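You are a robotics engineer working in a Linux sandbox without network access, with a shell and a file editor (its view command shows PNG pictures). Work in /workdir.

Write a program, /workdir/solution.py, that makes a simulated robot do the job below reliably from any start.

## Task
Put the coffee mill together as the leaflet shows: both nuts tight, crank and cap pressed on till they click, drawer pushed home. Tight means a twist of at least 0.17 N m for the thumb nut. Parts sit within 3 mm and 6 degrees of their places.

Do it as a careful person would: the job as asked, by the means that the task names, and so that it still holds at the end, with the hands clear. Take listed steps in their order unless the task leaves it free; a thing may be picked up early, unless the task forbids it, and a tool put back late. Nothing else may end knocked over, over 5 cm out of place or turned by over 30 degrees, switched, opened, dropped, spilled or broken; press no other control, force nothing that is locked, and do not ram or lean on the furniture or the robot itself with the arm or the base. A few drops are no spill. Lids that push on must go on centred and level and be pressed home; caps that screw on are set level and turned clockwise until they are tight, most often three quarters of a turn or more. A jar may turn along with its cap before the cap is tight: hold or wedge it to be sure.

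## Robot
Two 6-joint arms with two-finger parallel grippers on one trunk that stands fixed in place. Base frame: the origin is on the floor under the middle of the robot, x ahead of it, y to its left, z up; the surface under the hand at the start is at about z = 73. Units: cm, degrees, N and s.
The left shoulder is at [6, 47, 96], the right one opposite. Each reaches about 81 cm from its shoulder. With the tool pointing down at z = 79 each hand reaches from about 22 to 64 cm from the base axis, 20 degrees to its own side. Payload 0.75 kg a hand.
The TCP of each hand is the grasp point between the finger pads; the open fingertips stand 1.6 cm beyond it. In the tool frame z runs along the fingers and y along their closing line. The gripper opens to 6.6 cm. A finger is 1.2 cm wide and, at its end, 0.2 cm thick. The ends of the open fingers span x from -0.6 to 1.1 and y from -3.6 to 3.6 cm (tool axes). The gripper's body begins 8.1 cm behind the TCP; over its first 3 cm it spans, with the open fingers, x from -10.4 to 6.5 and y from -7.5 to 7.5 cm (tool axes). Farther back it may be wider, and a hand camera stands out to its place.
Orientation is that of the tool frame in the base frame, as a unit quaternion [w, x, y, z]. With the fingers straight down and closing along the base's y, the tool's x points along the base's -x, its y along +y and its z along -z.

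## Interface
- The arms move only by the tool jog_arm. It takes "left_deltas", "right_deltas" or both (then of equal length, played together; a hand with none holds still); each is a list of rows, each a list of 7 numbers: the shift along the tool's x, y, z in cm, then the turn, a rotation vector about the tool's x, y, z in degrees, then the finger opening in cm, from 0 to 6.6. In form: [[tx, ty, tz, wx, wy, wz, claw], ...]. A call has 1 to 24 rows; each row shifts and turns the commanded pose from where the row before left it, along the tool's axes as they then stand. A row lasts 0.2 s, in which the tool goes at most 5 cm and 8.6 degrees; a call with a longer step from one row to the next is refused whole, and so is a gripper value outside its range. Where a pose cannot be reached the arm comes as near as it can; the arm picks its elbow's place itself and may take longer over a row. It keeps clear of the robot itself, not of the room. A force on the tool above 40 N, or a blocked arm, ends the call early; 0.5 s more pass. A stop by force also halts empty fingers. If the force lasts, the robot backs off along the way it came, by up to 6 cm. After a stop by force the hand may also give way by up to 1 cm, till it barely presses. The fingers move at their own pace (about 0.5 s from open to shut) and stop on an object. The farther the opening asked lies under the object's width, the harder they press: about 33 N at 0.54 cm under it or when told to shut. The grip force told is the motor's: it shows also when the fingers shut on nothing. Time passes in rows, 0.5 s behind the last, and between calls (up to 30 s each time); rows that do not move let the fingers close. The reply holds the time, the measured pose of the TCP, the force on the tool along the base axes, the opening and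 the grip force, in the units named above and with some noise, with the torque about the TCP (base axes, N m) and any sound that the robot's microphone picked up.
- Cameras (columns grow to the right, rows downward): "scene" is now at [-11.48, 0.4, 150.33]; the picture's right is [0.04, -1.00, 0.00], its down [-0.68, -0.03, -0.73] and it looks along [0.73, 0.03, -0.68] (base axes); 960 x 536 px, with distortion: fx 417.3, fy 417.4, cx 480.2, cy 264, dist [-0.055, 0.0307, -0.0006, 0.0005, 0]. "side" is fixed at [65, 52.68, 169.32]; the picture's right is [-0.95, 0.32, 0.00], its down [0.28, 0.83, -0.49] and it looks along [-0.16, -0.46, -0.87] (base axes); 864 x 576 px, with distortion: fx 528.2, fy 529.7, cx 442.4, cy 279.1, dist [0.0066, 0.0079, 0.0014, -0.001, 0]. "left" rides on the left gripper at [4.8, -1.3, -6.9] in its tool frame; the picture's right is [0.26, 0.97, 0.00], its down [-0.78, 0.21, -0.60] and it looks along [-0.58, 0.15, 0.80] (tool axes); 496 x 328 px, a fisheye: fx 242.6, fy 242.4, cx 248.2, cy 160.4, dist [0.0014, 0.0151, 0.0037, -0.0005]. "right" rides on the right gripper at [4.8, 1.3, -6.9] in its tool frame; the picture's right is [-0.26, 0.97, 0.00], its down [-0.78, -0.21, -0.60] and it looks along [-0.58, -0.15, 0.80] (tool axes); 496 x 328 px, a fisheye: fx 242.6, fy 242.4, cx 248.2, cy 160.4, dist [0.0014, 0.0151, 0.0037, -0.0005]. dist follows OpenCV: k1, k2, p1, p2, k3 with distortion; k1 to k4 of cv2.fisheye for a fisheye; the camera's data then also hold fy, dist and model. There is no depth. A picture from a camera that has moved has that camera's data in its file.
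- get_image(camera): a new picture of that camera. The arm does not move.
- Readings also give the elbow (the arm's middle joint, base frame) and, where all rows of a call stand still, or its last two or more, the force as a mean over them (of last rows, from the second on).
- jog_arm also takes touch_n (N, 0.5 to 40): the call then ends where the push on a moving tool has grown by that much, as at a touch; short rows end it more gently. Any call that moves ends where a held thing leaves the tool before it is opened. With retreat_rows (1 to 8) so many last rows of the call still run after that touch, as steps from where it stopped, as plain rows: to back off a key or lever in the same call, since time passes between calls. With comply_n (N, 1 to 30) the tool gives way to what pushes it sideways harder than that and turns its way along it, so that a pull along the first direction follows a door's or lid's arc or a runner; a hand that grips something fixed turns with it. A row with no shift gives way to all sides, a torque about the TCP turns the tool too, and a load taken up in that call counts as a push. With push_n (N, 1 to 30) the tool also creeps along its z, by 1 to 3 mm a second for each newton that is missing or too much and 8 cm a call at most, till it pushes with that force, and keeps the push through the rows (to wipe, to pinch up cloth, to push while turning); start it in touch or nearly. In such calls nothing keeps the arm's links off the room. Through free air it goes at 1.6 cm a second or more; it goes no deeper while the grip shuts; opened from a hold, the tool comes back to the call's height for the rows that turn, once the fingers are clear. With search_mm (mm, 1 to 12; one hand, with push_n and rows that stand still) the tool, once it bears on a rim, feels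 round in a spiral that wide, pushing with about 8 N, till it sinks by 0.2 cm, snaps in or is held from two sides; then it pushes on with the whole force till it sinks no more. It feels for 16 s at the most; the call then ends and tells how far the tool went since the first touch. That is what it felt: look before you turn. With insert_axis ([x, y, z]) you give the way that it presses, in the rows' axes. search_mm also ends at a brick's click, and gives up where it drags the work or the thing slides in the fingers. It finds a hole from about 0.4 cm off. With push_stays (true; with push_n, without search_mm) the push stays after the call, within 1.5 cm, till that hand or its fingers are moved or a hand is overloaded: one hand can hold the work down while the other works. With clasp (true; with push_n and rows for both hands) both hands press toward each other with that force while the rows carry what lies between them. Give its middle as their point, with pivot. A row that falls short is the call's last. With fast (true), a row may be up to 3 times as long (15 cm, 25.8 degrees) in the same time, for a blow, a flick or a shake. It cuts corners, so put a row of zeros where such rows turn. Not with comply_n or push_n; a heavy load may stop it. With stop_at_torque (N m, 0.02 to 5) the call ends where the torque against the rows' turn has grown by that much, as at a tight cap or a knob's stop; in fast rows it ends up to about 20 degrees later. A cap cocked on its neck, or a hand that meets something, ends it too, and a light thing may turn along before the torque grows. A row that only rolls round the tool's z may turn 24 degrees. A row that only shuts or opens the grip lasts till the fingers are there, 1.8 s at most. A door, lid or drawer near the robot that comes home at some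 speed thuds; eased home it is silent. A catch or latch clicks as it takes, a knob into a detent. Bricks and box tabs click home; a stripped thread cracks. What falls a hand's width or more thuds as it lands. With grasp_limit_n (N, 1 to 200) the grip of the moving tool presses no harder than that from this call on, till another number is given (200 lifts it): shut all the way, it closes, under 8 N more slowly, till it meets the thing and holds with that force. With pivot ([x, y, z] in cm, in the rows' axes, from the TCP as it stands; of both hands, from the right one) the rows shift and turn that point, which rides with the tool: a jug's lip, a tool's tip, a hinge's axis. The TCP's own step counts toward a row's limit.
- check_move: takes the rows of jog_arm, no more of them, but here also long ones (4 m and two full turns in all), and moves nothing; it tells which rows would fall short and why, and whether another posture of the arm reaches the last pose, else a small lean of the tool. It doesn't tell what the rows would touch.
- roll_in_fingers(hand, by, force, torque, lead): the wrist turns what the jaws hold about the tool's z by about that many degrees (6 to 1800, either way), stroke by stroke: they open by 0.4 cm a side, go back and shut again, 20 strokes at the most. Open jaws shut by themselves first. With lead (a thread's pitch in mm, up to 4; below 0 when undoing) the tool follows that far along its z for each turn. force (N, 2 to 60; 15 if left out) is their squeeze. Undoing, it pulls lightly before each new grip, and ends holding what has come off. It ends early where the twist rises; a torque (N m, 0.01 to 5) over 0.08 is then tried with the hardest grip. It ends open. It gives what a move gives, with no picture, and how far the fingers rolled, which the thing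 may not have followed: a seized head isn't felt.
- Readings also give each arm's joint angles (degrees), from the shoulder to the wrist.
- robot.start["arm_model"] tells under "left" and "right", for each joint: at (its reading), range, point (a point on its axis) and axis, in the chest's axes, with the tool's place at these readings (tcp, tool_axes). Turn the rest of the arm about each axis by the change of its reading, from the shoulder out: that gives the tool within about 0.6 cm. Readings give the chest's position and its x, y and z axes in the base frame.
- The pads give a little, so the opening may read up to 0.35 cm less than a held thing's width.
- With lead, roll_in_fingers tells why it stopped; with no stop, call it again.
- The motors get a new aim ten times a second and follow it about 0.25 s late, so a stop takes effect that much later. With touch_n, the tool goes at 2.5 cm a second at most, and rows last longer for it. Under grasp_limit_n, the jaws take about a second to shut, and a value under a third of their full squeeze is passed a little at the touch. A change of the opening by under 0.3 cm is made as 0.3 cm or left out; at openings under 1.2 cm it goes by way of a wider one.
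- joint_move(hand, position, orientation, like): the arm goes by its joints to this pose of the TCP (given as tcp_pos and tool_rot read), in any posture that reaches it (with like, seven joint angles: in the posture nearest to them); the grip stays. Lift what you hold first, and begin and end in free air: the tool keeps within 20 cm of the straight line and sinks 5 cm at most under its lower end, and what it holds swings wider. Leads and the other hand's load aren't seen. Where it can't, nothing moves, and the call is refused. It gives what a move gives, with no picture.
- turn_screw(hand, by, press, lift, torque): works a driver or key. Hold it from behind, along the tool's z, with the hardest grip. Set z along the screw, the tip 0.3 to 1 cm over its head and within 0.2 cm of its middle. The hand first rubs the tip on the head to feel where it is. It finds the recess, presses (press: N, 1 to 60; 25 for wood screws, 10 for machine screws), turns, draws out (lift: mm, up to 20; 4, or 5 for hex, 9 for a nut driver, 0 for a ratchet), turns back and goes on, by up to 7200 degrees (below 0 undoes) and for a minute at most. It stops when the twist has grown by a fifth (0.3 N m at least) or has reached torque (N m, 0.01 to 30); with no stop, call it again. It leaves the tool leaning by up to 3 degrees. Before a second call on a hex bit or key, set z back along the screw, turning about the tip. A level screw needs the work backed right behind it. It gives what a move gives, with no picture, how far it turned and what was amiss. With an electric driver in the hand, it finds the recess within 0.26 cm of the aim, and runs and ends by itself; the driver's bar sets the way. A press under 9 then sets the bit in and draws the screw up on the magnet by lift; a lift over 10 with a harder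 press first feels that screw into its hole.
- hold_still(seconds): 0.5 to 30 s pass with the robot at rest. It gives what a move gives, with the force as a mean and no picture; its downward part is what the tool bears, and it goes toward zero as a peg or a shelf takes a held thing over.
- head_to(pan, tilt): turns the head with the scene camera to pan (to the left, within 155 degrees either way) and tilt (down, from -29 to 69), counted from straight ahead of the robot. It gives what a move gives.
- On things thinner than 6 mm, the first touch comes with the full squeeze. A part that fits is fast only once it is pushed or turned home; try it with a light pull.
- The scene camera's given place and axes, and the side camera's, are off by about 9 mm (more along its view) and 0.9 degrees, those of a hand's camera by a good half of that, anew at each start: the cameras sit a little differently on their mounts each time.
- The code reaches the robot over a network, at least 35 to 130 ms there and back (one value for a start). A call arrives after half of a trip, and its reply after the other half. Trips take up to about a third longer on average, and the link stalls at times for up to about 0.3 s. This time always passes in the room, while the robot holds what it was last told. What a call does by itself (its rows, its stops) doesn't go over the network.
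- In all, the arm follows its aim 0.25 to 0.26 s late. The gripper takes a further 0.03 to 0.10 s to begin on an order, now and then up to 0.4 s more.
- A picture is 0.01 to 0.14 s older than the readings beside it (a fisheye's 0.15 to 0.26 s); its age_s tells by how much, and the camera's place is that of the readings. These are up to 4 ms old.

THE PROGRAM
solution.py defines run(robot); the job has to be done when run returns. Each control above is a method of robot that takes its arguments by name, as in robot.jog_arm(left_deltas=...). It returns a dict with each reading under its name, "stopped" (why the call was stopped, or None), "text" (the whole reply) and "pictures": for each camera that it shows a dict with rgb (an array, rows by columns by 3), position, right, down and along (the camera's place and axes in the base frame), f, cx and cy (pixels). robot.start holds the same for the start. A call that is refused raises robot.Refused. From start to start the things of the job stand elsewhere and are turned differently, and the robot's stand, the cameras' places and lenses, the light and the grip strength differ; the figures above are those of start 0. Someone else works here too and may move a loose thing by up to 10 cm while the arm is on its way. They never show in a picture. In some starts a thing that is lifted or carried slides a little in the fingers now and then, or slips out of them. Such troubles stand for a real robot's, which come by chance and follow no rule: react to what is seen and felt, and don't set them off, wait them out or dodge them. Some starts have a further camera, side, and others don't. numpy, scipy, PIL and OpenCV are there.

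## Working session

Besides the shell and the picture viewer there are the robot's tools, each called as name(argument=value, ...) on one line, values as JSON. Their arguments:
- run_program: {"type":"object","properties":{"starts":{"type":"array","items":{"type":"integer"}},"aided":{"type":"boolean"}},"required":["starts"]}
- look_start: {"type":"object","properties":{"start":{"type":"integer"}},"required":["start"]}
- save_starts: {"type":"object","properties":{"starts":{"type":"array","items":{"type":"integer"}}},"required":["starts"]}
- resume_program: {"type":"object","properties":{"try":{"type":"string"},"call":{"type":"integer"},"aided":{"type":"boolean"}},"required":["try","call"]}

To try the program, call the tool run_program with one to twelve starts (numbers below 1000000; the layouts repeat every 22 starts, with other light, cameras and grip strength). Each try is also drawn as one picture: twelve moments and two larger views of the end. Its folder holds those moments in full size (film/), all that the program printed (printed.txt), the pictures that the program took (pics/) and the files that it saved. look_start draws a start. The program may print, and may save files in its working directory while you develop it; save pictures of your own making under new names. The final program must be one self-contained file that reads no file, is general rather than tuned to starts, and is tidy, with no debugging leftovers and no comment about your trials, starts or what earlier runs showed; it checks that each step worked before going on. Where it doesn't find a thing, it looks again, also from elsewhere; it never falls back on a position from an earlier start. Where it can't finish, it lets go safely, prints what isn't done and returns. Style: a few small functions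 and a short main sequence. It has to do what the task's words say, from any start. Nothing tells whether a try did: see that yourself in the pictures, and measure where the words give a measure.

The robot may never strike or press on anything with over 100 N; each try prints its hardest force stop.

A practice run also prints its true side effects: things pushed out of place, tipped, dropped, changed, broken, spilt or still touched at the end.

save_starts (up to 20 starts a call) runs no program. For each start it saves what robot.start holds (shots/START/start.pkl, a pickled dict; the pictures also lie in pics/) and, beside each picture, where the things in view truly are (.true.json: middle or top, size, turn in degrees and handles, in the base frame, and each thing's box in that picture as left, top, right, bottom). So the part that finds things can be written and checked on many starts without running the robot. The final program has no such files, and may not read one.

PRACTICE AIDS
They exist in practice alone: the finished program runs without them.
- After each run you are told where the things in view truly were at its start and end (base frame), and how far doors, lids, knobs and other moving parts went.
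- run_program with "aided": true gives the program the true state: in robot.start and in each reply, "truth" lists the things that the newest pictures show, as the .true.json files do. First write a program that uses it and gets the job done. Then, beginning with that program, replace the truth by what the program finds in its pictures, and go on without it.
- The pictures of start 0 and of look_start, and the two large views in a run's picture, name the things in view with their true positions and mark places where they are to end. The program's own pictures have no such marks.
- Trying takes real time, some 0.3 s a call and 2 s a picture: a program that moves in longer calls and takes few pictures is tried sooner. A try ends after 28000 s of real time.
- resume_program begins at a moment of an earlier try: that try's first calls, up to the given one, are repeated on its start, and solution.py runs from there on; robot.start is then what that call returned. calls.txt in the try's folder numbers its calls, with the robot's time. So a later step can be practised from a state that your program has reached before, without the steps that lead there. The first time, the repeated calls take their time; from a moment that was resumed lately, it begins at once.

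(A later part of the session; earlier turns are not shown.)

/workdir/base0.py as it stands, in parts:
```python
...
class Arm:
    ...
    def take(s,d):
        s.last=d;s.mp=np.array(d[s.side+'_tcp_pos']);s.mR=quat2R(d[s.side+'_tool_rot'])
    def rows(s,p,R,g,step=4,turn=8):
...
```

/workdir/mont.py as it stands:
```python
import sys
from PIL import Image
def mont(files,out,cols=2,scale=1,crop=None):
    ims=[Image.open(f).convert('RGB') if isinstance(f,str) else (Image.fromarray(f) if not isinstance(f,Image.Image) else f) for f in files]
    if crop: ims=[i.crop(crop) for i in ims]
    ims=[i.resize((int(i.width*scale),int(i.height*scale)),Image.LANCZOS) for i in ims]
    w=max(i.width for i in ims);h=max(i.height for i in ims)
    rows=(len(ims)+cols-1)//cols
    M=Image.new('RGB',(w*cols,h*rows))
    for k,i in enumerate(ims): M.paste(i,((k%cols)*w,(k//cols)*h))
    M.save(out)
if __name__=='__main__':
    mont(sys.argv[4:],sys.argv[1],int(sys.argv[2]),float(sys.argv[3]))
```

View /workdir/v/a.png

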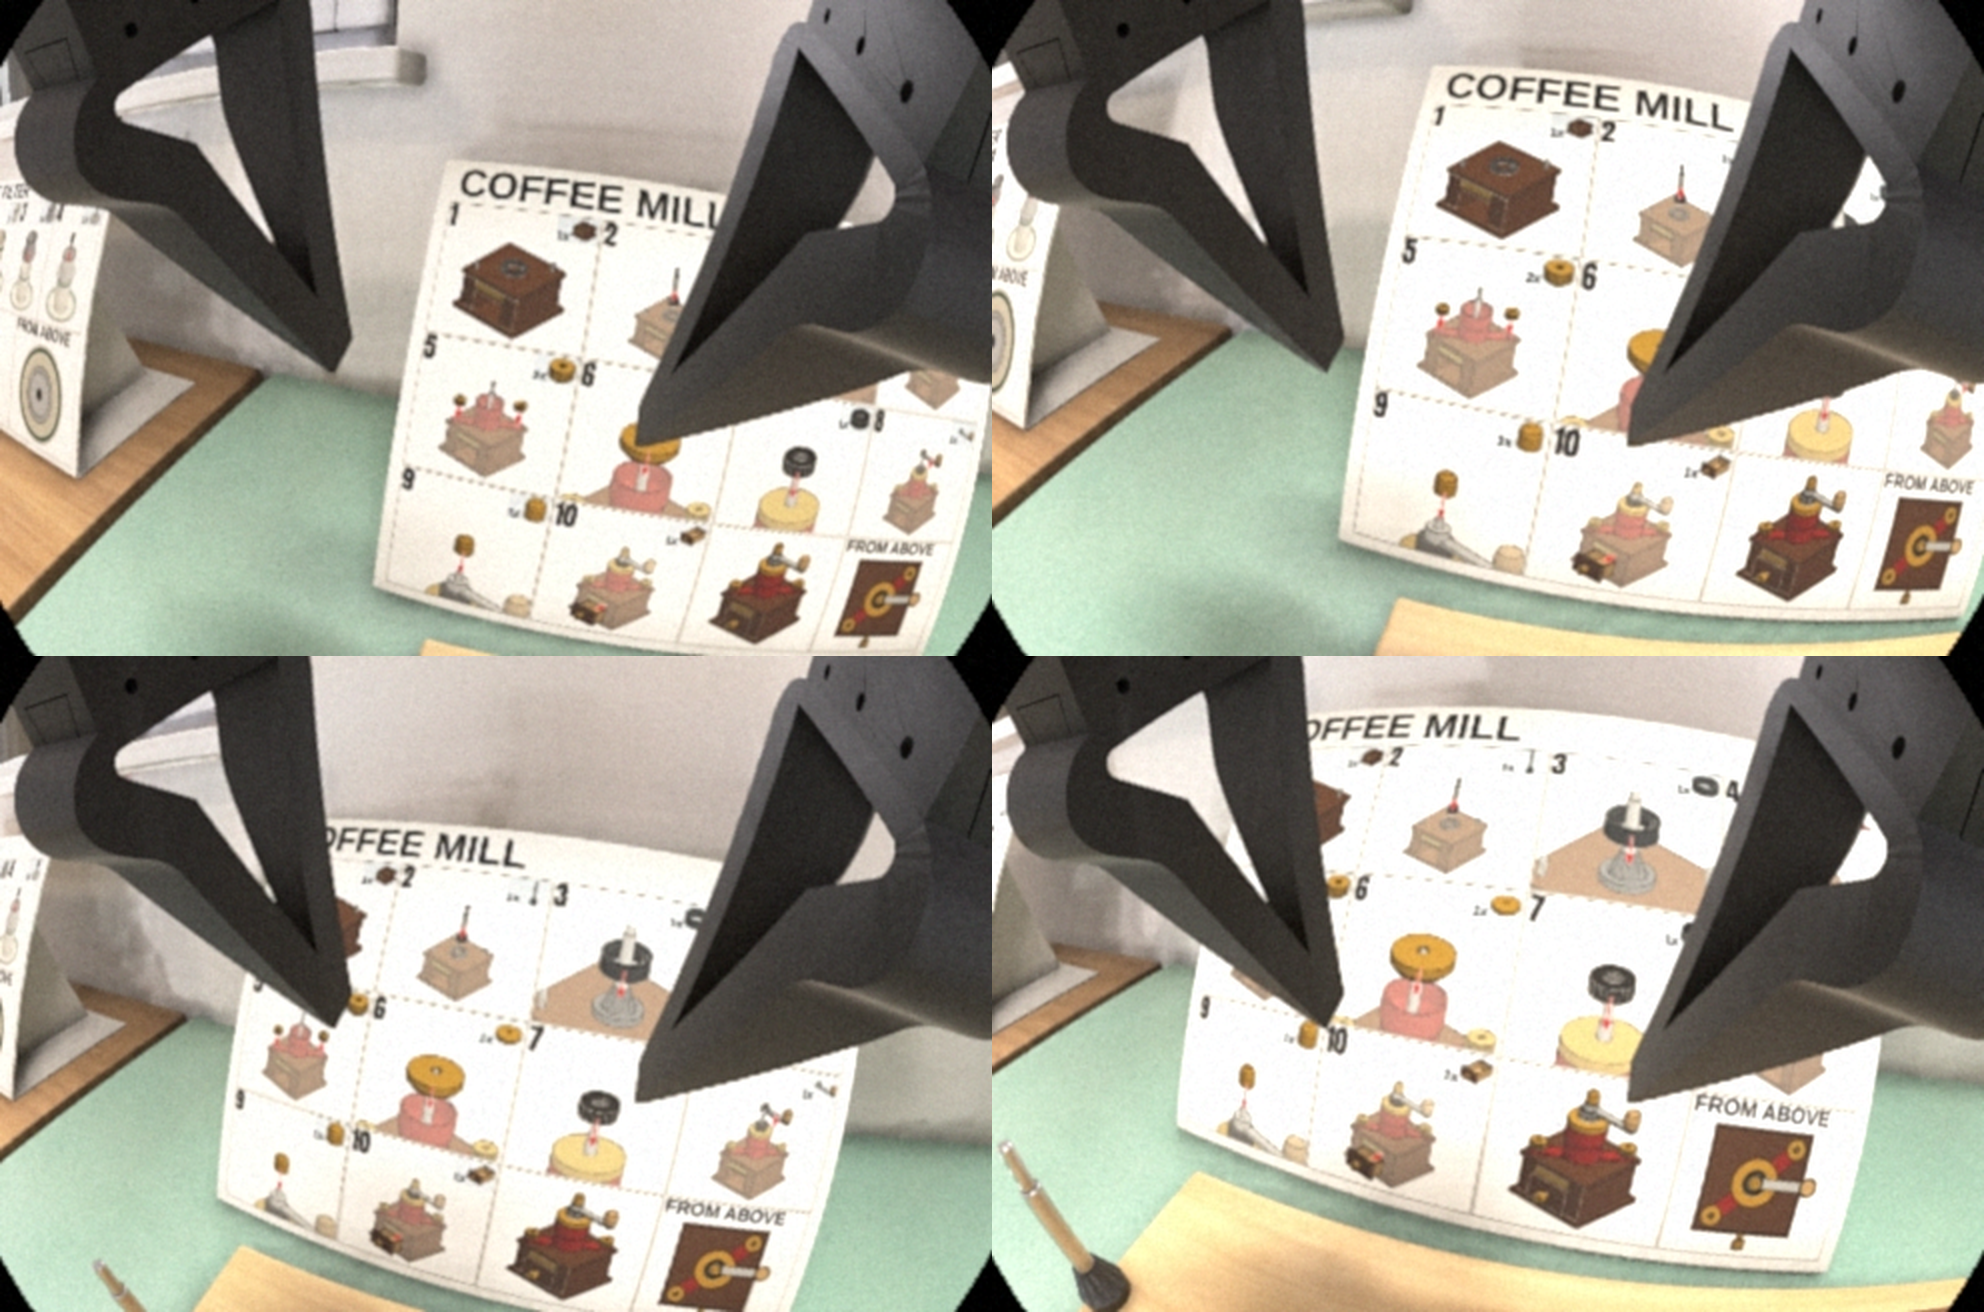

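View /workdir/runs/004_start10/film.png

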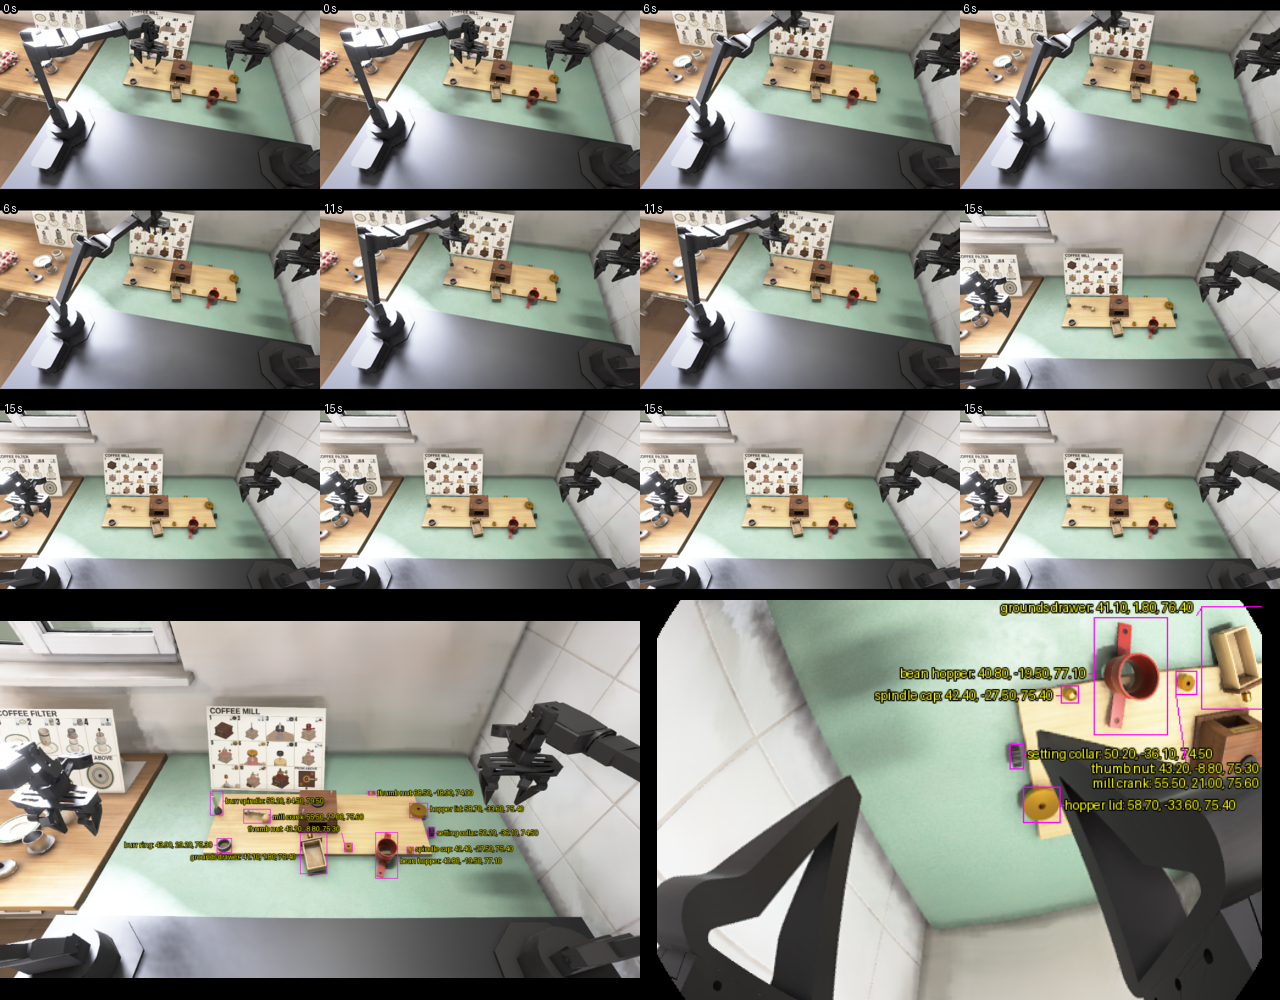

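```bash
cd /workdir; mkdir -p src; cat > src/kin0.py <<'E'
import numpy as np, os, pickle, time
from scipy.spatial.transform import Rotation as Rot
def quat2R(q): return Rot.from_quat([q[1],q[2],q[3],q[0]]).as_matrix()
def R2quat(R):
    q=Rot.from_matrix(R).as_quat(); return [float(q[3]),float(q[0]),float(q[1]),float(q[2])]
def rv(v): return Rot.from_rotvec(np.radians(v)).as_matrix()
def rax(i,a):
    a=np.radians(np.asarray(a,float));R=np.zeros(a.shape+(3,3));j,k=(i+1)%3,(i+2)%3
    R[...,i,i]=1;R[...,j,j]=R[...,k,k]=np.cos(a);R[...,k,j]=np.sin(a);R[...,j,k]=-np.sin(a);return R
def pose(R,p):
    R=np.asarray(R,float);p=np.asarray(p,float);sh=np.broadcast_shapes(R.shape[:-2],p.shape[:-1])
    T=np.zeros(sh+(4,4));T[...,:3,:3]=R;T[...,:3,3]=p;T[...,3,3]=1;return T
inv=np.linalg.inv
def aim(az,tilt,roll=0): return rax(2,az)@rax(1,180-np.asarray(tilt,float))@rax(2,roll)
L1,L2,L3,OFF=30.58,30.0,19.98,11.25
LO=np.array([-175,-104,2,-175,-105,-175.]);HI=np.array([175,70,178,175,126,175.])
SH={'left':np.array([6,47,96.]),'right':np.array([6,-47,96.])}
SG={'left':np.array([-1,1,1,-1,1,-1.]),'right':np.ones(6)}
def fk(side,q):
    q=np.asarray(q,float);A=rax(2,q[...,0]);U=A@rax(1,q[...,1]+OFF);F=A@rax(1,q[...,1]+q[...,2])
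    R=F@rax(2,q[...,3])@rax(1,q[...,4])@rax(2,q[...,5])
    return pose(R,SH[side]+L1*U[...,2]+L2*F[...,2]+L3*R[...,2])
def wrap(a): return (a+180)%360-180
def ik(side,T,flip=False):
    R=T[...,:3,:3];w=T[...,:3,3]-L3*R[...,2]-SH[side];d=np.linalg.norm(w,axis=-1)
    az=np.degrees(np.arctan2(w[...,1],w[...,0]))
    with np.errstate(invalid='ignore'):
        e=np.degrees(np.arccos((d*d-L1*L1-L2*L2)/(2*L1*L2)))+OFF
        s=np.degrees(np.arccos(w[...,2]/d)-np.arccos((d*d+L1*L1-L2*L2)/(2*L1*d)))-OFF
    M=np.swapaxes(rax(2,az)@rax(1,s+e),-1,-2)@R
    b=np.degrees(np.arccos(np.clip(M[...,2,2],-1,1)));r=np.degrees(np.arctan2(M[...,1,2],M[...,0,2]));t=np.degrees(np.arctan2(M[...,2,1],-M[...,2,0]))
    if flip: b,r,t=-b,wrap(r+180),wrap(t+180)
    return np.stack([az,s,e,r,b,t],-1)
def joints(d,side): return np.delete(np.array(d[side+'_joint angles']),2)*SG[side]
def tcp(d,side): return pose(quat2R(d[side+'_tool_rot']),d[side+'_tcp_pos'])
def campose(p): return pose(np.stack([p['right'],p['down'],p['along']],1),p['position'])
E
python3 - <<'E'
import sys;sys.path.insert(0,'src')
from kin0 import *
np.set_printoptions(precision=3,suppress=True,linewidth=150)
for s in (0,1,2,3,10):
    d=pickle.load(open(f'shots/{s}/start.pkl','rb'))
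    for side in('left','right'):
        m=d['arm_model'][side];P=np.array(m['point'])
        q=np.delete(np.array(m['at']),2)*SG[side];T=tcp(d,side)
        print(s,side,fk(side,q)[:3,3]-T[:3,3],ik(side,T)-q,np.linalg.norm(P[3]-P[1]).round(2),np.linalg.norm(P[5]-P[3]).round(2),np.linalg.norm(P[5]-m['tcp']).round(2))
        C=inv(T)@campose(d['pictures'][side]);p=d['pictures'][side];print('    ',C[:3,3],C[:3,2],C[:3,0],p['f'],p['cx'],p['cy'],p['dist'],p['rgb'].shape)
    p=d['pictures']['scene'];print(p['position'],p['f'],p['rgb'].shape,d['head pan, tilt'])
E
```

```text
0 left [ 0.009  0.013 -0.015] [-0.018 -0.04   0.027 -0.005 -0.054 -0.046] 30.58 30.0 19.97
     [ 4.693 -1.176 -6.937] [-0.577  0.154  0.802] [ 0.257  0.966 -0.   ] 242.6 248.2 160.4 [ 0.001  0.015  0.004 -0.001] (328, 496, 3)
0 right [ 0.022  0.021 -0.011] [ 0.028 -0.102  0.115 -0.061 -0.074  0.026] 30.58 30.0 19.97
     [ 4.734  1.3   -6.876] [-0.577 -0.153  0.803] [-0.256  0.967  0.001] 242.6 248.2 160.4 [ 0.001  0.015  0.004 -0.001] (328, 496, 3)
[-11.48   0.4  150.33] 417.3 (536, 960, 3) [2.5, 42.9]
1 left [ 0.019 -0.027 -0.025] [-0.022 -0.122  0.137  0.053 -0.081 -0.127] 30.59 30.0 19.98
     [ 4.797 -1.156 -6.937] [-0.577  0.152  0.802] [0.255 0.967 0.001] 242.6 248.2 160.4 [ 0.001  0.015  0.004 -0.001] (328, 496, 3)
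1 right [-0.03  -0.007 -0.006] [ 0.005  0.022 -0.046 -0.067 -0.012  0.008] 30.58 30.0 19.97
     [ 4.811  1.276 -6.898] [-0.577 -0.154  0.802] [-0.257  0.966  0.   ] 242.6 248.2 160.4 [ 0.001  0.015  0.004 -0.001] (328, 496, 3)
[-12.44  -1.27 149.01] 410.0 (536, 960, 3) [-8.7, 51.5]
2 left [ 0.018 -0.004 -0.01 ] [-0.041 -0.009 -0.006  0.058  0.041 -0.053] 30.59 30.0 19.97
     [ 4.814 -1.318 -6.954] [-0.578  0.152  0.802] [0.256 0.967 0.002] 242.6 248.2 160.4 [ 0.001  0.015  0.004 -0.001] (328, 496, 3)
2 right [-0.012  0.    -0.028] [ 0.004 -0.043  0.007 -0.033 -0.045  0.039] 30.58 29.99 19.97
     [ 4.804  1.27  -6.875] [-0.577 -0.154  0.802] [-0.256  0.967  0.001] 242.6 248.2 160.4 [ 0.001  0.015  0.004 -0.001] (328, 496, 3)
[-11.98   0.98 149.59] 446.7 (536, 960, 3) [6.5, 47.7]
3 left [ 0.016  0.009 -0.009] [-0.035 -0.074  0.106  0.035 -0.11  -0.063] 30.59 30.0 19.97
     [ 4.842 -1.275 -6.968] [-0.575  0.153  0.804] [0.256 0.967 0.   ] 242.6 248.2 160.4 [ 0.001  0.015  0.004 -0.001] (328, 496, 3)
3 right [-0.009  0.01  -0.035] [-0.02  -0.019 -0.043 -0.001  0.026 -0.01 ] 30.58 30.0 19.97
     [ 4.801  1.274 -6.864] [-0.576 -0.154  0.803] [-0.257  0.967  0.001] 242.6 248.2 160.4 [ 0.001  0.015  0.004 -0.001] (328, 496, 3)
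[-11.17   0.11 150.91] 393.6 (536, 960, 3) [0.6, 39.4]
10 left [ 0.021 -0.018 -0.018] [ 0.013 -0.099  0.113 -0.032 -0.07  -0.026] 30.59 30.0 19.97
     [ 4.741 -1.24  -6.936] [-0.577  0.154  0.802] [ 0.257  0.967 -0.002] 242.6 248.2 160.4 [ 0.001  0.015  0.004 -0.001] (328, 496, 3)
10 right [ 0.016 -0.016 -0.012] [ 0.063 -0.039  0.03  -0.061 -0.042 -0.002] 30.59 30.0 19.98
     [ 4.741  1.289 -6.896] [-0.576 -0.153  0.803] [-0.257  0.966 -0.   ] 242.6 248.2 160.4 [ 0.001  0.015  0.004 -0.001] (328, 496, 3)
[-13.15   1.42 148.22] 455.9 (536, 960, 3) [10.7, 57.1]
```

```bash
cd /workdir; cat > src/exp0.py <<'E'
LOG=[]
class Arm:
    def __init__(s,robot,side):
        s.r=robot;s.side=side;s.take(robot.start);s.cmd=s.T.copy();s.qc=s.q.copy();s.g=6.6
        s.cam=inv(s.T)@campose(robot.start['pictures'][side])
    def take(s,d):
        s.last=d;s.T=tcp(d,s.side);s.q=joints(d,s.side)
    def play(s,Ts,**kw):
        rows=[]
        for T in Ts:
            D=inv(s.cmd)@T;s.cmd=T
            rows.append([*map(float,D[:3,3]),*map(float,Rot.from_matrix(D[:3,:3]).as_rotvec(degrees=True)),float(s.g)])
        for i in range(0,len(rows),24):
            d=s.r.jog_arm(**{s.side+'_deltas':rows[i:i+24]},**kw);s.take(d)
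            if d['stopped']: print('STOP',d['stopped']);break
        return d
    def goq(s,q,rate=1.):
        n=1
        while True:
            Ts=fk(s.side,np.linspace(s.qc,q,n+1));D=inv(Ts[:-1])@Ts[1:]
            if np.linalg.norm(D[:,:3,3],axis=1).max()<4.5*rate and Rot.from_matrix(D[:,:3,:3]).magnitude().max()<.14*rate and np.abs(q-s.qc).max()/n<10*rate:break
            n+=1
        s.qc=np.array(q,float);d=s.play(list(Ts[1:])+[Ts[-1]])
        print(s.side,'q',s.qc.round(0),'dq',(s.q-s.qc).round(2),'dp',(s.T-s.cmd)[:3,3].round(2),'F',d[s.side+'_ft_force'],d[s.side+'_torque'])
    def snap(s,tag,camera=None):
        camera=camera or s.side
        d=s.r.get_image(camera=camera);p=d['pictures'][camera]
        LOG.append(dict(tag=tag,side=s.side,camera=camera,pic=p,T=s.T,q=s.q,qc=s.qc,last={k:v for k,v in s.last.items() if k not in('pictures','text')},truth=d.get('truth')))
GP=np.array([[x,y,z] for x,y,z in [(a,b,1.6) for a in(-.6,1.1) for b in(-3.6,0,3.6)]+[(a,b,-3) for a in(-2.5,2.5) for b in(-6,0,6)]+[(a,b,c) for a in(-10.4,-5,0,6.5) for b in(-7.5,-3.5,0,3.5,7.5) for c in(-8.1,-11,-15)]+[(5.5,0,-6)]+[(a,b,c) for a in(-3,3) for b in (-3,3) for c in(-20,-24)]])
def clear(T,truth):
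    P=np.einsum('...ij,nj->...ni',T[...,:3,:3],GP)+T[...,None,:3,3]
    d=P[...,2]-74.5
    d=np.minimum(d,72+np.clip(P[...,2]-75,0,30)*.3-P[...,0]+np.where(P[...,1]<-8,8,0))
    for t in truth:
        if 'board' in t['name'] or 'leaflet' in t['name']:continue
        r=max(t['size'][:2])/2*(1.3 if 'box' in t['name'] else 1)
        d=np.minimum(d,np.maximum(np.linalg.norm(P[...,:2]-t['centre'][:2],axis=-1)-r,P[...,2]-t['foot_top_z'][1]))
    return d.min(-1)
def okq(q,m=4):
    return np.all((q>LO+m)&(q<HI-m),-1)&(q[...,2]>25)&(q[...,4]>15)
def viewq(arm,target,dist,elev,azim,truth,rng,up=8):
    n=6000
    R=aim(rng.uniform(-180,180,n),rng.uniform(0,60,n),rng.uniform(-180,180,n))
    ray=R@arm.cam[:3,:3]@np.array([0,-np.sin(np.radians(up)),np.cos(np.radians(up))])
    dd=dist+rng.exponential(2,n)
    T=pose(R,np.array(target)-dd[:,None]*ray-R@arm.cam[:3,3]);q=ik(arm.side,T)
    want=aim(azim,90-elev)[:,2]
    cost=np.degrees(np.arccos(np.clip(ray@want,-1,1)))+3*dd+.03*np.abs(q[:,5])+.05*np.abs(q[:,3])
    ok=okq(q)&(clear(T,truth)>1.8)
    if not ok.any():return None
    return q[np.argmin(np.where(ok,cost,1e9))]
def raised(arm,q):
    q=q.copy()
    while fk(arm.side,q)[2,3]<103: q[1]-=2
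    return q
def travel(arm,q,truth):
    if clear(fk(arm.side,np.linspace(arm.qc,q,30)),truth).min()<1.5:
        arm.goq(raised(arm,arm.qc));arm.goq(raised(arm,q))
    arm.goq(q)
def park(arm):
    s=1 if arm.side=='left' else -1
    arm.goq(raised(arm,arm.qc));arm.goq(ik(arm.side,pose(aim(0,0),[35,42*s,106])))
def alltruth(robot):
    return robot.start['truth']
E
cat src/kin0.py src/exp0.py > solution.py; cat >> solution.py <<'E'
def run(robot):
    rng=np.random.default_rng(0)
    L=Arm(robot,'left');R=Arm(robot,'right');truth=alltruth(robot)
    park(L);park(R)
    robot.head_to(pan=0,tilt=48);L.snap('scene','scene');L.snap('side','side')
    for arm in (L,R):
        for t in truth:
            c=np.array(t['centre'])
            if 'board' in t['name'] or 'leaflet' in t['name']:continue
            if 'box' not in t['name'] and (c[1]>0)!=(arm is L):continue
            az=np.degrees(np.arctan2(*(c-SH[arm.side])[[1,0]]))
            big=max(t['size'])>8
            if 'box' in t['name']:c[2]=82.5
            for el,da in((85,0),(40,40),(10,0),(30,-60)):
                q=viewq(arm,c,13 if big else 10,el,az+da,truth,rng)
                if q is None:print('none',t['name']);continue
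                travel(arm,q,truth);arm.snap(t['name'])
        park(arm)
    pickle.dump(dict(log=LOG,truth=truth),open('log.pkl','wb'))
E
```

```text
(no output)
```

run_program(starts=[0,2,7], aided=true)

```text
start 0: the program ran to its end; ended at 327 s after 181 calls; force stops 0; side effects: none; picture: runs/005_start0/film.png
truly, at the start (base frame, cm): burr spindle middle [65.2, 10.2, 79.5], turned -70.0 degrees; burr ring middle [40.7, -2.2, 74.9], turned 144.0 degrees; bean hopper middle [59.3, -12.5, 77.2], turned -173.0 degrees; hopper lid middle [41.8, -26.8, 75.4], turned -149.0 degrees; setting collar middle [50.7, -37.5, 73.6], turned -27.0 degrees; grounds drawer middle [44.7, 13.8, 76.4], turned -93.0 degrees; thumb nut middle [48.7, -13.7, 75.3], turned -56.0 degrees; thumb nut middle [52.2, -25.7, 75.3], turned 2.0 degrees; mill crank middle [58.5, 35.9, 74.8], turned 25.0 degrees; spindle cap middle [63.3, -35.6, 73.9], turned 179.0 degrees; mill box middle [55.5, 0.5, 79.1], turned -90.0 degrees; coffee mill board middle [54.5, 0.5, 73.7], turned -90.0 degrees
truly, at the end (base frame, cm): burr spindle middle [65.2, 10.2, 79.5], turned -70.0 degrees; burr ring middle [40.7, -2.2, 74.9], turned 144.0 degrees; bean hopper middle [59.3, -12.5, 77.2], turned -173.0 degrees; hopper lid middle [41.8, -26.8, 75.4], turned -149.0 degrees; setting collar middle [50.7, -37.5, 73.6], turned -27.0 degrees; grounds drawer middle [44.7, 13.8, 76.4], turned -93.0 degrees; thumb nut middle [48.7, -13.7, 75.3], turned -56.0 degrees; thumb nut middle [52.2, -25.7, 75.3], turned 2.0 degrees; mill crank middle [58.5, 35.9, 74.8], turned 25.0 degrees; spindle cap middle [63.3, -35.6, 73.9], turned 179.0 degrees
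, -0.17, -0.06]
right q [  6.  48.  69.  13.  55. -40.] dq [-0.13  0.01  0.05  0.64  0.36 -0.09] dp [-0.12  0.02  0.07] F [-8.6, -0.9, 3.1] [-0.05, -0.05, 0.02]
right q [  9.  31. 103.  13.  20. -31.] dq [-0.12  1.17 -0.21  1.43  0.24 -1.29] dp [-0.31  0.09 -0.95] F [10.7, 1.1, -5.5] [-0.05, 0.2, 0.1]
right q [ 19.  45.  77. -21.  45.  69.] dq [ 0.06 -0.19  0.5   0.86 -0.34 -0.53] dp [-0.21  0.23 -0.09] F [-11.4, -4.5, 2.4] [0.19, -0.15, 0.05]
right q [ 19.  19.  77. -21.  45.  69.] dq [0.06 1.81 0.   0.46 0.16 0.17] dp [ 0.17  0.19 -1.89] F [2.6, 0.5, -5.2] [0.04, -0.21, 0.07]
right q [  48.   36.   54.  -20.   44. -158.] dq [-0.09 -0.11  0.1   0.21  0.62  0.07] dp [-0.04 -0.25 -0.1 ] F [-11.0, -12.3, -3.2] [-0.05, 0.01, -0.02]
right q [  48.   50.   54.  -20.   44. -158.] dq [-0.09  0.29 -1.    0.51  0.92 -0.33] dp [ 0.05 -0.    0.11] F [-9.5, -11.1, 1.7] [-0.16, 0.18, -0.07]
right q [  48.   36.   54.  -20.   44. -158.] dq [-0.09  2.29 -1.5   0.31  1.02 -0.33] dp [ 0.32  0.18 -1.74] F [9.2, 9.4, 0.1] [-0.12, 0.19, -0.09]
right q [ 36.  38.  41.  14.  70. -68.] dq [ 0.18  0.42 -0.83 -0.52  0.5  -0.02] dp [ 0.05  0.05 -0.01] F [-10.9, -8.0, -4.8] [0.0, -0.22, -0.06]
right q [ 36.  52.  41.  14.  70. -68.] dq [ 0.08  0.22 -0.93 -0.02  0.7   0.28] dp [-0.02  0.13  0.32] F [-6.4, -4.0, 0.6] [-0.02, 0.01, -0.03]
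right q [ 36.  38.  41.  14.  70. -68.] dq [ 0.08  2.52 -1.93 -0.02  0.9   0.18] dp [ 0.32  0.35 -1.63] F [18.6, 14.4, 5.4] [-0.15, 0.14, 0.04]
right q [  50.   12.  109. -138.   23.  114.] dq [-0.19  1.26 -1.01  1.3  -0.36 -1.41] dp [ 0.45  0.15 -0.67] F [6.8, 8.9, -1.8] [0.09, -0.08, -0.17]
right q [  50.   32.  109. -138.   23.  114.] dq [-0.09  0.16 -0.61  1.3  -0.26 -1.21] dp [0.23 0.1  0.14] F [-3.0, -3.6, 3.6] [-0.06, 0.22, 0.1]
right q [  50.   12.  109. -138.   23.  114.] dq [ 0.11  0.96 -0.31  1.4  -0.06 -1.31] dp [ 0.11  0.15 -0.8 ] F [7.1, 7.6, -4.5] [0.07, -0.25, -0.09]
right q [ 54.  36.  49. -21.  60.  61.] dq [ 0.09  0.32 -0.65 -0.1   0.67  0.09] dp [-0.05  0.05  0.03] F [-6.4, -7.6, -1.9] [-0.07, 0.0, -0.07]
right q [ 54.  50.  49. -21.  60.  61.] dq [ 0.09  0.22 -1.05  0.    0.87 -0.11] dp [-0.01  0.14  0.31] F [-7.2, -11.0, -0.2] [0.15, -0.12, 0.09]
right q [ 54.  36.  49. -21.  60.  61.] dq [ 0.09  2.72 -1.95  0.2   1.47 -0.51] dp [ 0.12  0.36 -1.9 ] F [6.8, 9.1, -1.0] [-0.18, 0.03, -0.11]
right q [ 10. -12. 103.  -0.  89.  10.] dq [ 0.02  0.51  0.35  0.4  -0.66 -0.08] dp [ 0.16  0.16 -0.43] F [8.4, 1.8, 2.7] [-0.05, -0.25, -0.01]

start 2: the program ran to its end; ended at 366 s after 189 calls; force stops 0; side effects: none; picture: runs/005_start2/film.png
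truly, at the start (base frame, cm): burr spindle middle [66.4, 23.8, 79.5], turned 142.0 degrees; burr ring middle [52.8, 24.7, 75.3], turned 73.0 degrees; bean hopper middle [54.5, -14.5, 77.2], turned 0.0 degrees; hopper lid middle [67.0, -23.7, 75.4], turned 80.0 degrees; setting collar middle [42.4, -12.7, 75.1], turned -35.0 degrees; grounds drawer middle [39.8, 4.0, 76.1], turned -26.0 degrees; thumb nut middle [53.2, -27.4, 75.3], turned -16.0 degrees; thumb nut middle [62.3, -29.7, 75.3], turned -167.0 degrees; mill crank middle [55.3, 38.6, 74.6], turned -14.0 degrees; spindle cap middle [49.6, -9.0, 75.4], turned -130.0 degrees; mill box middle [55.5, 0.5, 79.1], turned -90.0 degrees; coffee mill board middle [54.5, 0.5, 73.7], turned -90.0 degrees
truly, at the end (base frame, cm): burr spindle middle [66.4, 23.8, 79.5], turned 142.0 degrees; burr ring middle [52.8, 24.7, 75.3], turned 73.0 degrees; bean hopper middle [54.5, -14.5, 77.2], turned 0.0 degrees; hopper lid middle [67.0, -23.7, 75.4], turned 80.0 degrees; setting collar middle [42.4, -12.7, 75.1], turned -35.0 degrees; grounds drawer middle [39.8, 4.0, 76.1], turned -26.0 degrees; thumb nut middle [53.2, -27.4, 75.3], turned -16.0 degrees; thumb nut middle [62.3, -29.7, 75.3], turned -167.0 degrees; mill crank middle [55.3, 38.6, 74.6], turned -14.0 degrees; spindle cap middle [49.6, -9.0, 75.4], turned -130.0 degrees
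 0.09, -0.15]
right q [  25.   -0.  129.  129.   36. -164.] dq [-0.26  0.29  0.   -1.19 -0.06  1.02] dp [ 0.01 -0.13 -0.33] F [5.0, 3.9, -3.7] [-0.05, 0.07, -0.12]
right q [ 53.  20.  74. -26.  56.  63.] dq [-0.47 -0.79  0.37  0.84  0.24 -1.12] dp [-0.01 -0.45  0.35] F [-6.0, -9.2, -3.7] [0.27, -0.03, 0.11]
right q [ 53.  44.  74. -26.  56.  63.] dq [-0.47 -0.69  0.17  0.04  0.14 -0.32] dp [ 0.29 -0.26  0.58] F [-3.7, -5.7, 1.9] [0.18, -0.14, 0.12]
right q [ 53.  20.  74. -26.  56.  63.] dq [-0.27  0.81  0.27  0.24  0.24 -0.52] dp [ 0.11 -0.19 -1.02] F [4.1, 5.9, -2.1] [0.13, -0.18, 0.1]
right q [  48.   36.   54.  -20.   44. -158.] dq [-0.06 -0.28 -0.23  0.26  0.81 -0.19] dp [-0.1  -0.2   0.26] F [-9.2, -11.2, -3.2] [0.0, -0.05, 0.0]
right q [  48.   50.   54.  -20.   44. -158.] dq [-0.16 -0.88  0.47 -0.04  0.21 -0.09] dp [ 0.07 -0.24  0.78] F [0.3, 0.0, 1.9] [-0.14, 0.17, -0.08]
right q [  48.   36.   54.  -20.   44. -158.] dq [-0.06  1.52 -0.23  0.16  0.81 -0.19] dp [ 0.06 -0.05 -1.76] F [1.7, 1.8, -5.2] [0.16, -0.19, 0.07]
right q [ 36.  38.  41.  14.  70. -68.] dq [-0.09 -0.05 -0.36 -0.09  0.52 -0.29] dp [ 0.04 -0.2   0.23] F [-10.8, -7.2, -4.3] [0.03, -0.26, -0.05]
right q [ 36.  52.  41.  14.  70. -68.] dq [-0.29 -0.15 -0.76  0.01  1.22 -0.29] dp [ 0.05 -0.25  0.54] F [-4.2, -3.1, 2.1] [-0.2, 0.14, 0.09]
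right q [ 36.  38.  41.  14.  70. -68.] dq [-0.09  1.65 -0.46 -0.09  0.92  0.01] dp [ 0.13 -0.11 -1.64] F [10.3, 7.8, 0.1] [-0.09, 0.08, 0.03]
right q [  50.   12.  109. -137.   23.  114.] dq [-0.37  0.64 -0.12  0.32 -0.44 -0.48] dp [ 0.3  -0.16 -0.63] F [7.0, 7.4, -3.8] [0.14, -0.16, -0.19]
right q [  50.   32.  109. -137.   23.  114.] dq [-0.27 -1.16  0.28  0.42 -0.44 -0.68] dp [ 0.13 -0.17  0.89] F [1.1, 0.6, 4.1] [-0.04, 0.21, 0.02]
right q [  50.   12.  109. -137.   23.  114.] dq [-0.17  0.54  0.28  0.22 -0.54 -0.38] dp [-0.01 -0.08 -0.86] F [2.9, 5.3, -4.0] [0.07, -0.04, -0.09]
right q [ 53.  36.  49. -21.  60.  60.] dq [-0.08 -0.35  0.23 -0.05  0.18 -0.3 ] dp [ 0.01 -0.19  0.2 ] F [-8.9, -11.4, -4.5] [0.13, -0.2, 0.02]
right q [ 53.  50.  49. -21.  60.  60.] dq [-0.18 -0.25 -0.17 -0.05  0.58 -0.3 ] dp [ 0.15 -0.26  0.28] F [-5.1, -8.1, 1.3] [0.01, 0.11, -0.04]
right q [ 53.  36.  49. -21.  60.  60.] dq [-0.08  1.35  0.03 -0.05  0.28 -0.2 ] dp [ 0.14 -0.05 -1.54] F [8.0, 11.3, 0.8] [-0.14, 0.03, 0.01]
right q [ 10. -12. 103.  -0.  89.  10.] dq [-0.48  0.41 -0.05  0.2  -0.26 -0.28] dp [ 0.19 -0.12 -0.19] F [7.4, 1.4, 1.5] [-0.06, -0.29, -0.03]

start 7: the program ran to its end; ended at 327 s after 182 calls; force stops 0; side effects: none; picture: runs/005_start7/film.png
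truly, at the start (base frame, cm): burr spindle middle [59.3, 32.4, 78.0], turned -7.0 degrees; burr ring middle [45.3, 21.1, 75.3], turned -176.0 degrees; bean hopper middle [54.5, -19.5, 77.2], turned 0.0 degrees; hopper lid middle [68.4, -32.2, 74.9], turned -63.0 degrees; setting collar middle [48.8, -37.4, 75.1], turned 96.0 degrees; grounds drawer middle [40.1, 10.7, 76.1], turned -133.0 degrees; thumb nut middle [67.1, -20.8, 75.3], turned -102.0 degrees; thumb nut middle [37.9, -15.5, 73.8], turned -91.0 degrees; mill crank middle [58.6, 21.0, 75.6], turned 86.0 degrees; spindle cap middle [59.0, -34.9, 75.4], turned -142.0 degrees; mill box middle [55.5, -4.5, 79.1], turned -90.0 degrees; coffee mill board middle [54.5, -4.5, 73.7], turned -90.0 degrees
truly, at the end (base frame, cm): burr spindle middle [59.3, 32.4, 78.0], turned -7.0 degrees; burr ring middle [45.3, 21.1, 75.3], turned -176.0 degrees; bean hopper middle [54.5, -19.5, 77.2], turned 0.0 degrees; hopper lid middle [68.4, -32.2, 74.9], turned -63.0 degrees; setting collar middle [48.8, -37.4, 75.1], turned 96.0 degrees; grounds drawer middle [40.1, 10.7, 76.1], turned -133.0 degrees; thumb nut middle [67.1, -20.8, 75.3], turned -102.0 degrees; thumb nut middle [37.9, -15.5, 73.8], turned -91.0 degrees; mill crank middle [58.6, 21.0, 75.6], turned 86.0 degrees; spindle cap middle [59.0, -34.9, 75.4], turned -142.0 degrees
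7, 0.6, 0.9] [0.05, 0.24, 0.1]
right q [  7.  33.  99.  22.  29. -72.] dq [-0.08 -0.54  0.15  1.04  0.26 -0.72] dp [-0.01  0.15  0.43] F [-1.5, -0.6, 2.5] [0.07, 0.19, -0.01]
right q [ 13.  31. 105.   7.  17.  -1.] dq [-0.12  1.22 -0.65  2.13  0.79 -1.9 ] dp [-0.17  0.06 -0.85] F [9.5, 1.2, -5.9] [-0.01, 0.24, 0.02]
right q [ 13.   5. 105.   7.  17.  -1.] dq [-0.02  1.12 -0.35  1.13  0.39 -0.6 ] dp [ 0.16  0.14 -0.81] F [9.1, 2.6, -1.9] [-0.07, -0.12, 0.02]
right q [ 26.   7. 103. -59.  28. 131.] dq [-0.45 -0.3   0.2   1.1  -0.35 -0.7 ] dp [-0.08 -0.25  0.02] F [-6.2, -3.6, 0.3] [0.17, -0.04, 0.17]
right q [ 26.  33. 103. -59.  28. 131.] dq [-0.35 -0.4   0.3   0.4  -0.35 -0.3 ] dp [ 0.02 -0.22  0.23] F [-4.3, -3.0, 2.5] [0.13, 0.04, 0.0]
right q [ 26.   7. 103. -59.  28. 131.] dq [-0.15  1.    0.1   0.7  -0.05 -0.1 ] dp [ 0.05 -0.   -1.09] F [3.5, 1.0, -3.9] [-0.07, -0.03, 0.01]
right q [  50.   49.   26.  -29.   79. -119.] dq [-0.11  1.09 -2.42  0.11  1.39 -0.78] dp [ 0.1  -0.06  0.18] F [-9.9, -11.6, -4.0] [0.08, -0.22, 0.09]
right q [  50.   63.   26.  -29.   79. -119.] dq [-0.11  1.29 -2.02  0.01  1.19 -0.18] dp [ 0.08 -0.09 -0.27] F [4.4, 5.4, 0.8] [-0.06, 0.17, -0.11]
right q [  50.   49.   26.  -29.   79. -119.] dq [-0.01  2.59 -1.82  0.01  1.09 -0.48] dp [ 0.22  0.1  -1.87] F [1.7, 3.2, -5.3] [0.11, -0.12, 0.07]
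right q [ 33.  41.  35.  16.  78. -57.] dq [-0.1   2.88 -3.04 -0.3   2.01  0.37] dp [ 0.35  0.08 -1.45] F [1.2, 0.4, -4.5] [0.03, -0.24, -0.04]
right q [ 33.  57.  35.  16.  78. -57.] dq [-0.1  -0.02 -0.64  0.1   0.51  0.17] dp [ 0.07 -0.01  0.39] F [2.7, 1.3, 2.4] [-0.06, 0.22, 0.09]
right q [  34.   23.  113.  104.   16. -113.] dq [-0.22  1.34 -0.77 -1.06  0.3   1.12] dp [ 0.21  0.01 -0.72] F [7.3, 5.1, -6.4] [0.06, 0.02, 0.23]
right q [  34.    5.  113.  104.   16. -113.] dq [-0.22  1.24 -0.77 -1.36 -0.1   1.42] dp [ 0.42  0.09 -0.62] F [7.9, 5.6, -3.9] [0.0, 0.03, -0.08]
right q [ 49.  45.  29. -15.  81.  60.] dq [-0.35  0.41 -1.06  0.44  0.6  -0.48] dp [ 0.15 -0.14  0.06] F [-10.3, -13.4, -6.0] [0.23, -0.1, 0.09]
right q [ 49.  59.  29. -15.  81.  60.] dq [-0.15  0.51 -0.96 -0.06  0.4  -0.28] dp [ 0.19 -0.1  -0.03] F [-10.8, -11.8, -0.7] [0.15, 0.05, 0.02]
right q [ 49.  45.  29. -15.  81.  60.] dq [-0.15  3.11 -3.26  0.34  1.8  -0.58] dp [ 0.29  0.19 -1.58] F [0.7, 0.8, -5.8] [0.09, -0.19, 0.0]
right q [ 10. -12. 103.  -0.  89.  10.] dq [ 0.12  0.31  0.25  0.4  -0.46  0.22] dp [ 0.09  0.2  -0.29] F [5.9, 2.6, 1.0] [-0.06, -0.26, 0.0]
```

```bash
cd /workdir; cat > vis.py <<'E'
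import sys;sys.path.insert(0,'/workdir/src')
from kin0 import *
import cv2
from PIL import Image,ImageDraw
from mont import mont
np.set_printoptions(precision=3,suppress=True,linewidth=170)
def proj(p,X,C=None):
    C=campose(p) if C is None else C
    x=(np.asarray(X,float)-C[:3,3])@C[:3,:3]
    if p['model']=='fisheye':
        r=np.hypot(x[...,0],x[...,1])+1e-9;t=np.arctan2(r,x[...,2]);k=p['dist'];t2=t*t
        s=t*(1+t2*(k[0]+t2*(k[1]+t2*(k[2]+t2*k[3]))))/r
        return np.stack([p['f']*x[...,0]*s+p['cx'],p['fy']*x[...,1]*s+p['cy']],-1)
    a,b=x[...,0]/x[...,2],x[...,1]/x[...,2];k=p['dist'];r2=a*a+b*b;s=1+k[0]*r2+k[1]*r2*r2
    return np.stack([p['f']*(a*s+2*k[2]*a*b+k[3]*(r2+2*a*a))+p['cx'],p['fy']*(b*s+k[2]*(r2+2*b*b)+2*k[3]*a*b)+p['cy']],-1)
def lookat(p,X,half,n=400,C=None):
    C=campose(p) if C is None else C
    z=np.asarray(X,float)-C[:3,3];d=np.linalg.norm(z);z/=d
    x=np.cross(z,[0.02,0,1]);x/=np.linalg.norm(x);y=np.cross(z,x)
    u,v=np.meshgrid(np.linspace(-half,half,n),np.linspace(-half,half,n))
    uv=proj(p,X+u[...,None]*x+v[...,None]*y,C).astype(np.float32)
    return cv2.remap(p['rgb'],uv[...,0],uv[...,1],cv2.INTER_CUBIC)
E
cat > show_parts.py <<'E'
from vis import *
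names=sys.argv[1].split(',');ims=[]
for run in sys.argv[2:]:
    D=pickle.load(open(f'runs/{run}/log.pkl','rb'))
    for nm in names:
        for e in D['log']:
            if nm not in e['tag']:continue
            C=campose(e['pic'])
            t=min([t for t in D['truth'] if t['name']==e['tag']],key=lambda t:np.linalg.norm(np.array(t['centre'])-C[:3,3]))
            ims.append(lookat(e['pic'],np.array(t['centre']),max(t['size'])*.6+1.2,400))
mont(ims,'v/a.png',4)
E
python3 show_parts.py nut,collar 005_start0 ; cp v/a.png v/b.png;  python3 show_parts.py cap,lid,ring 005_start0
```

```text
(no output)
```

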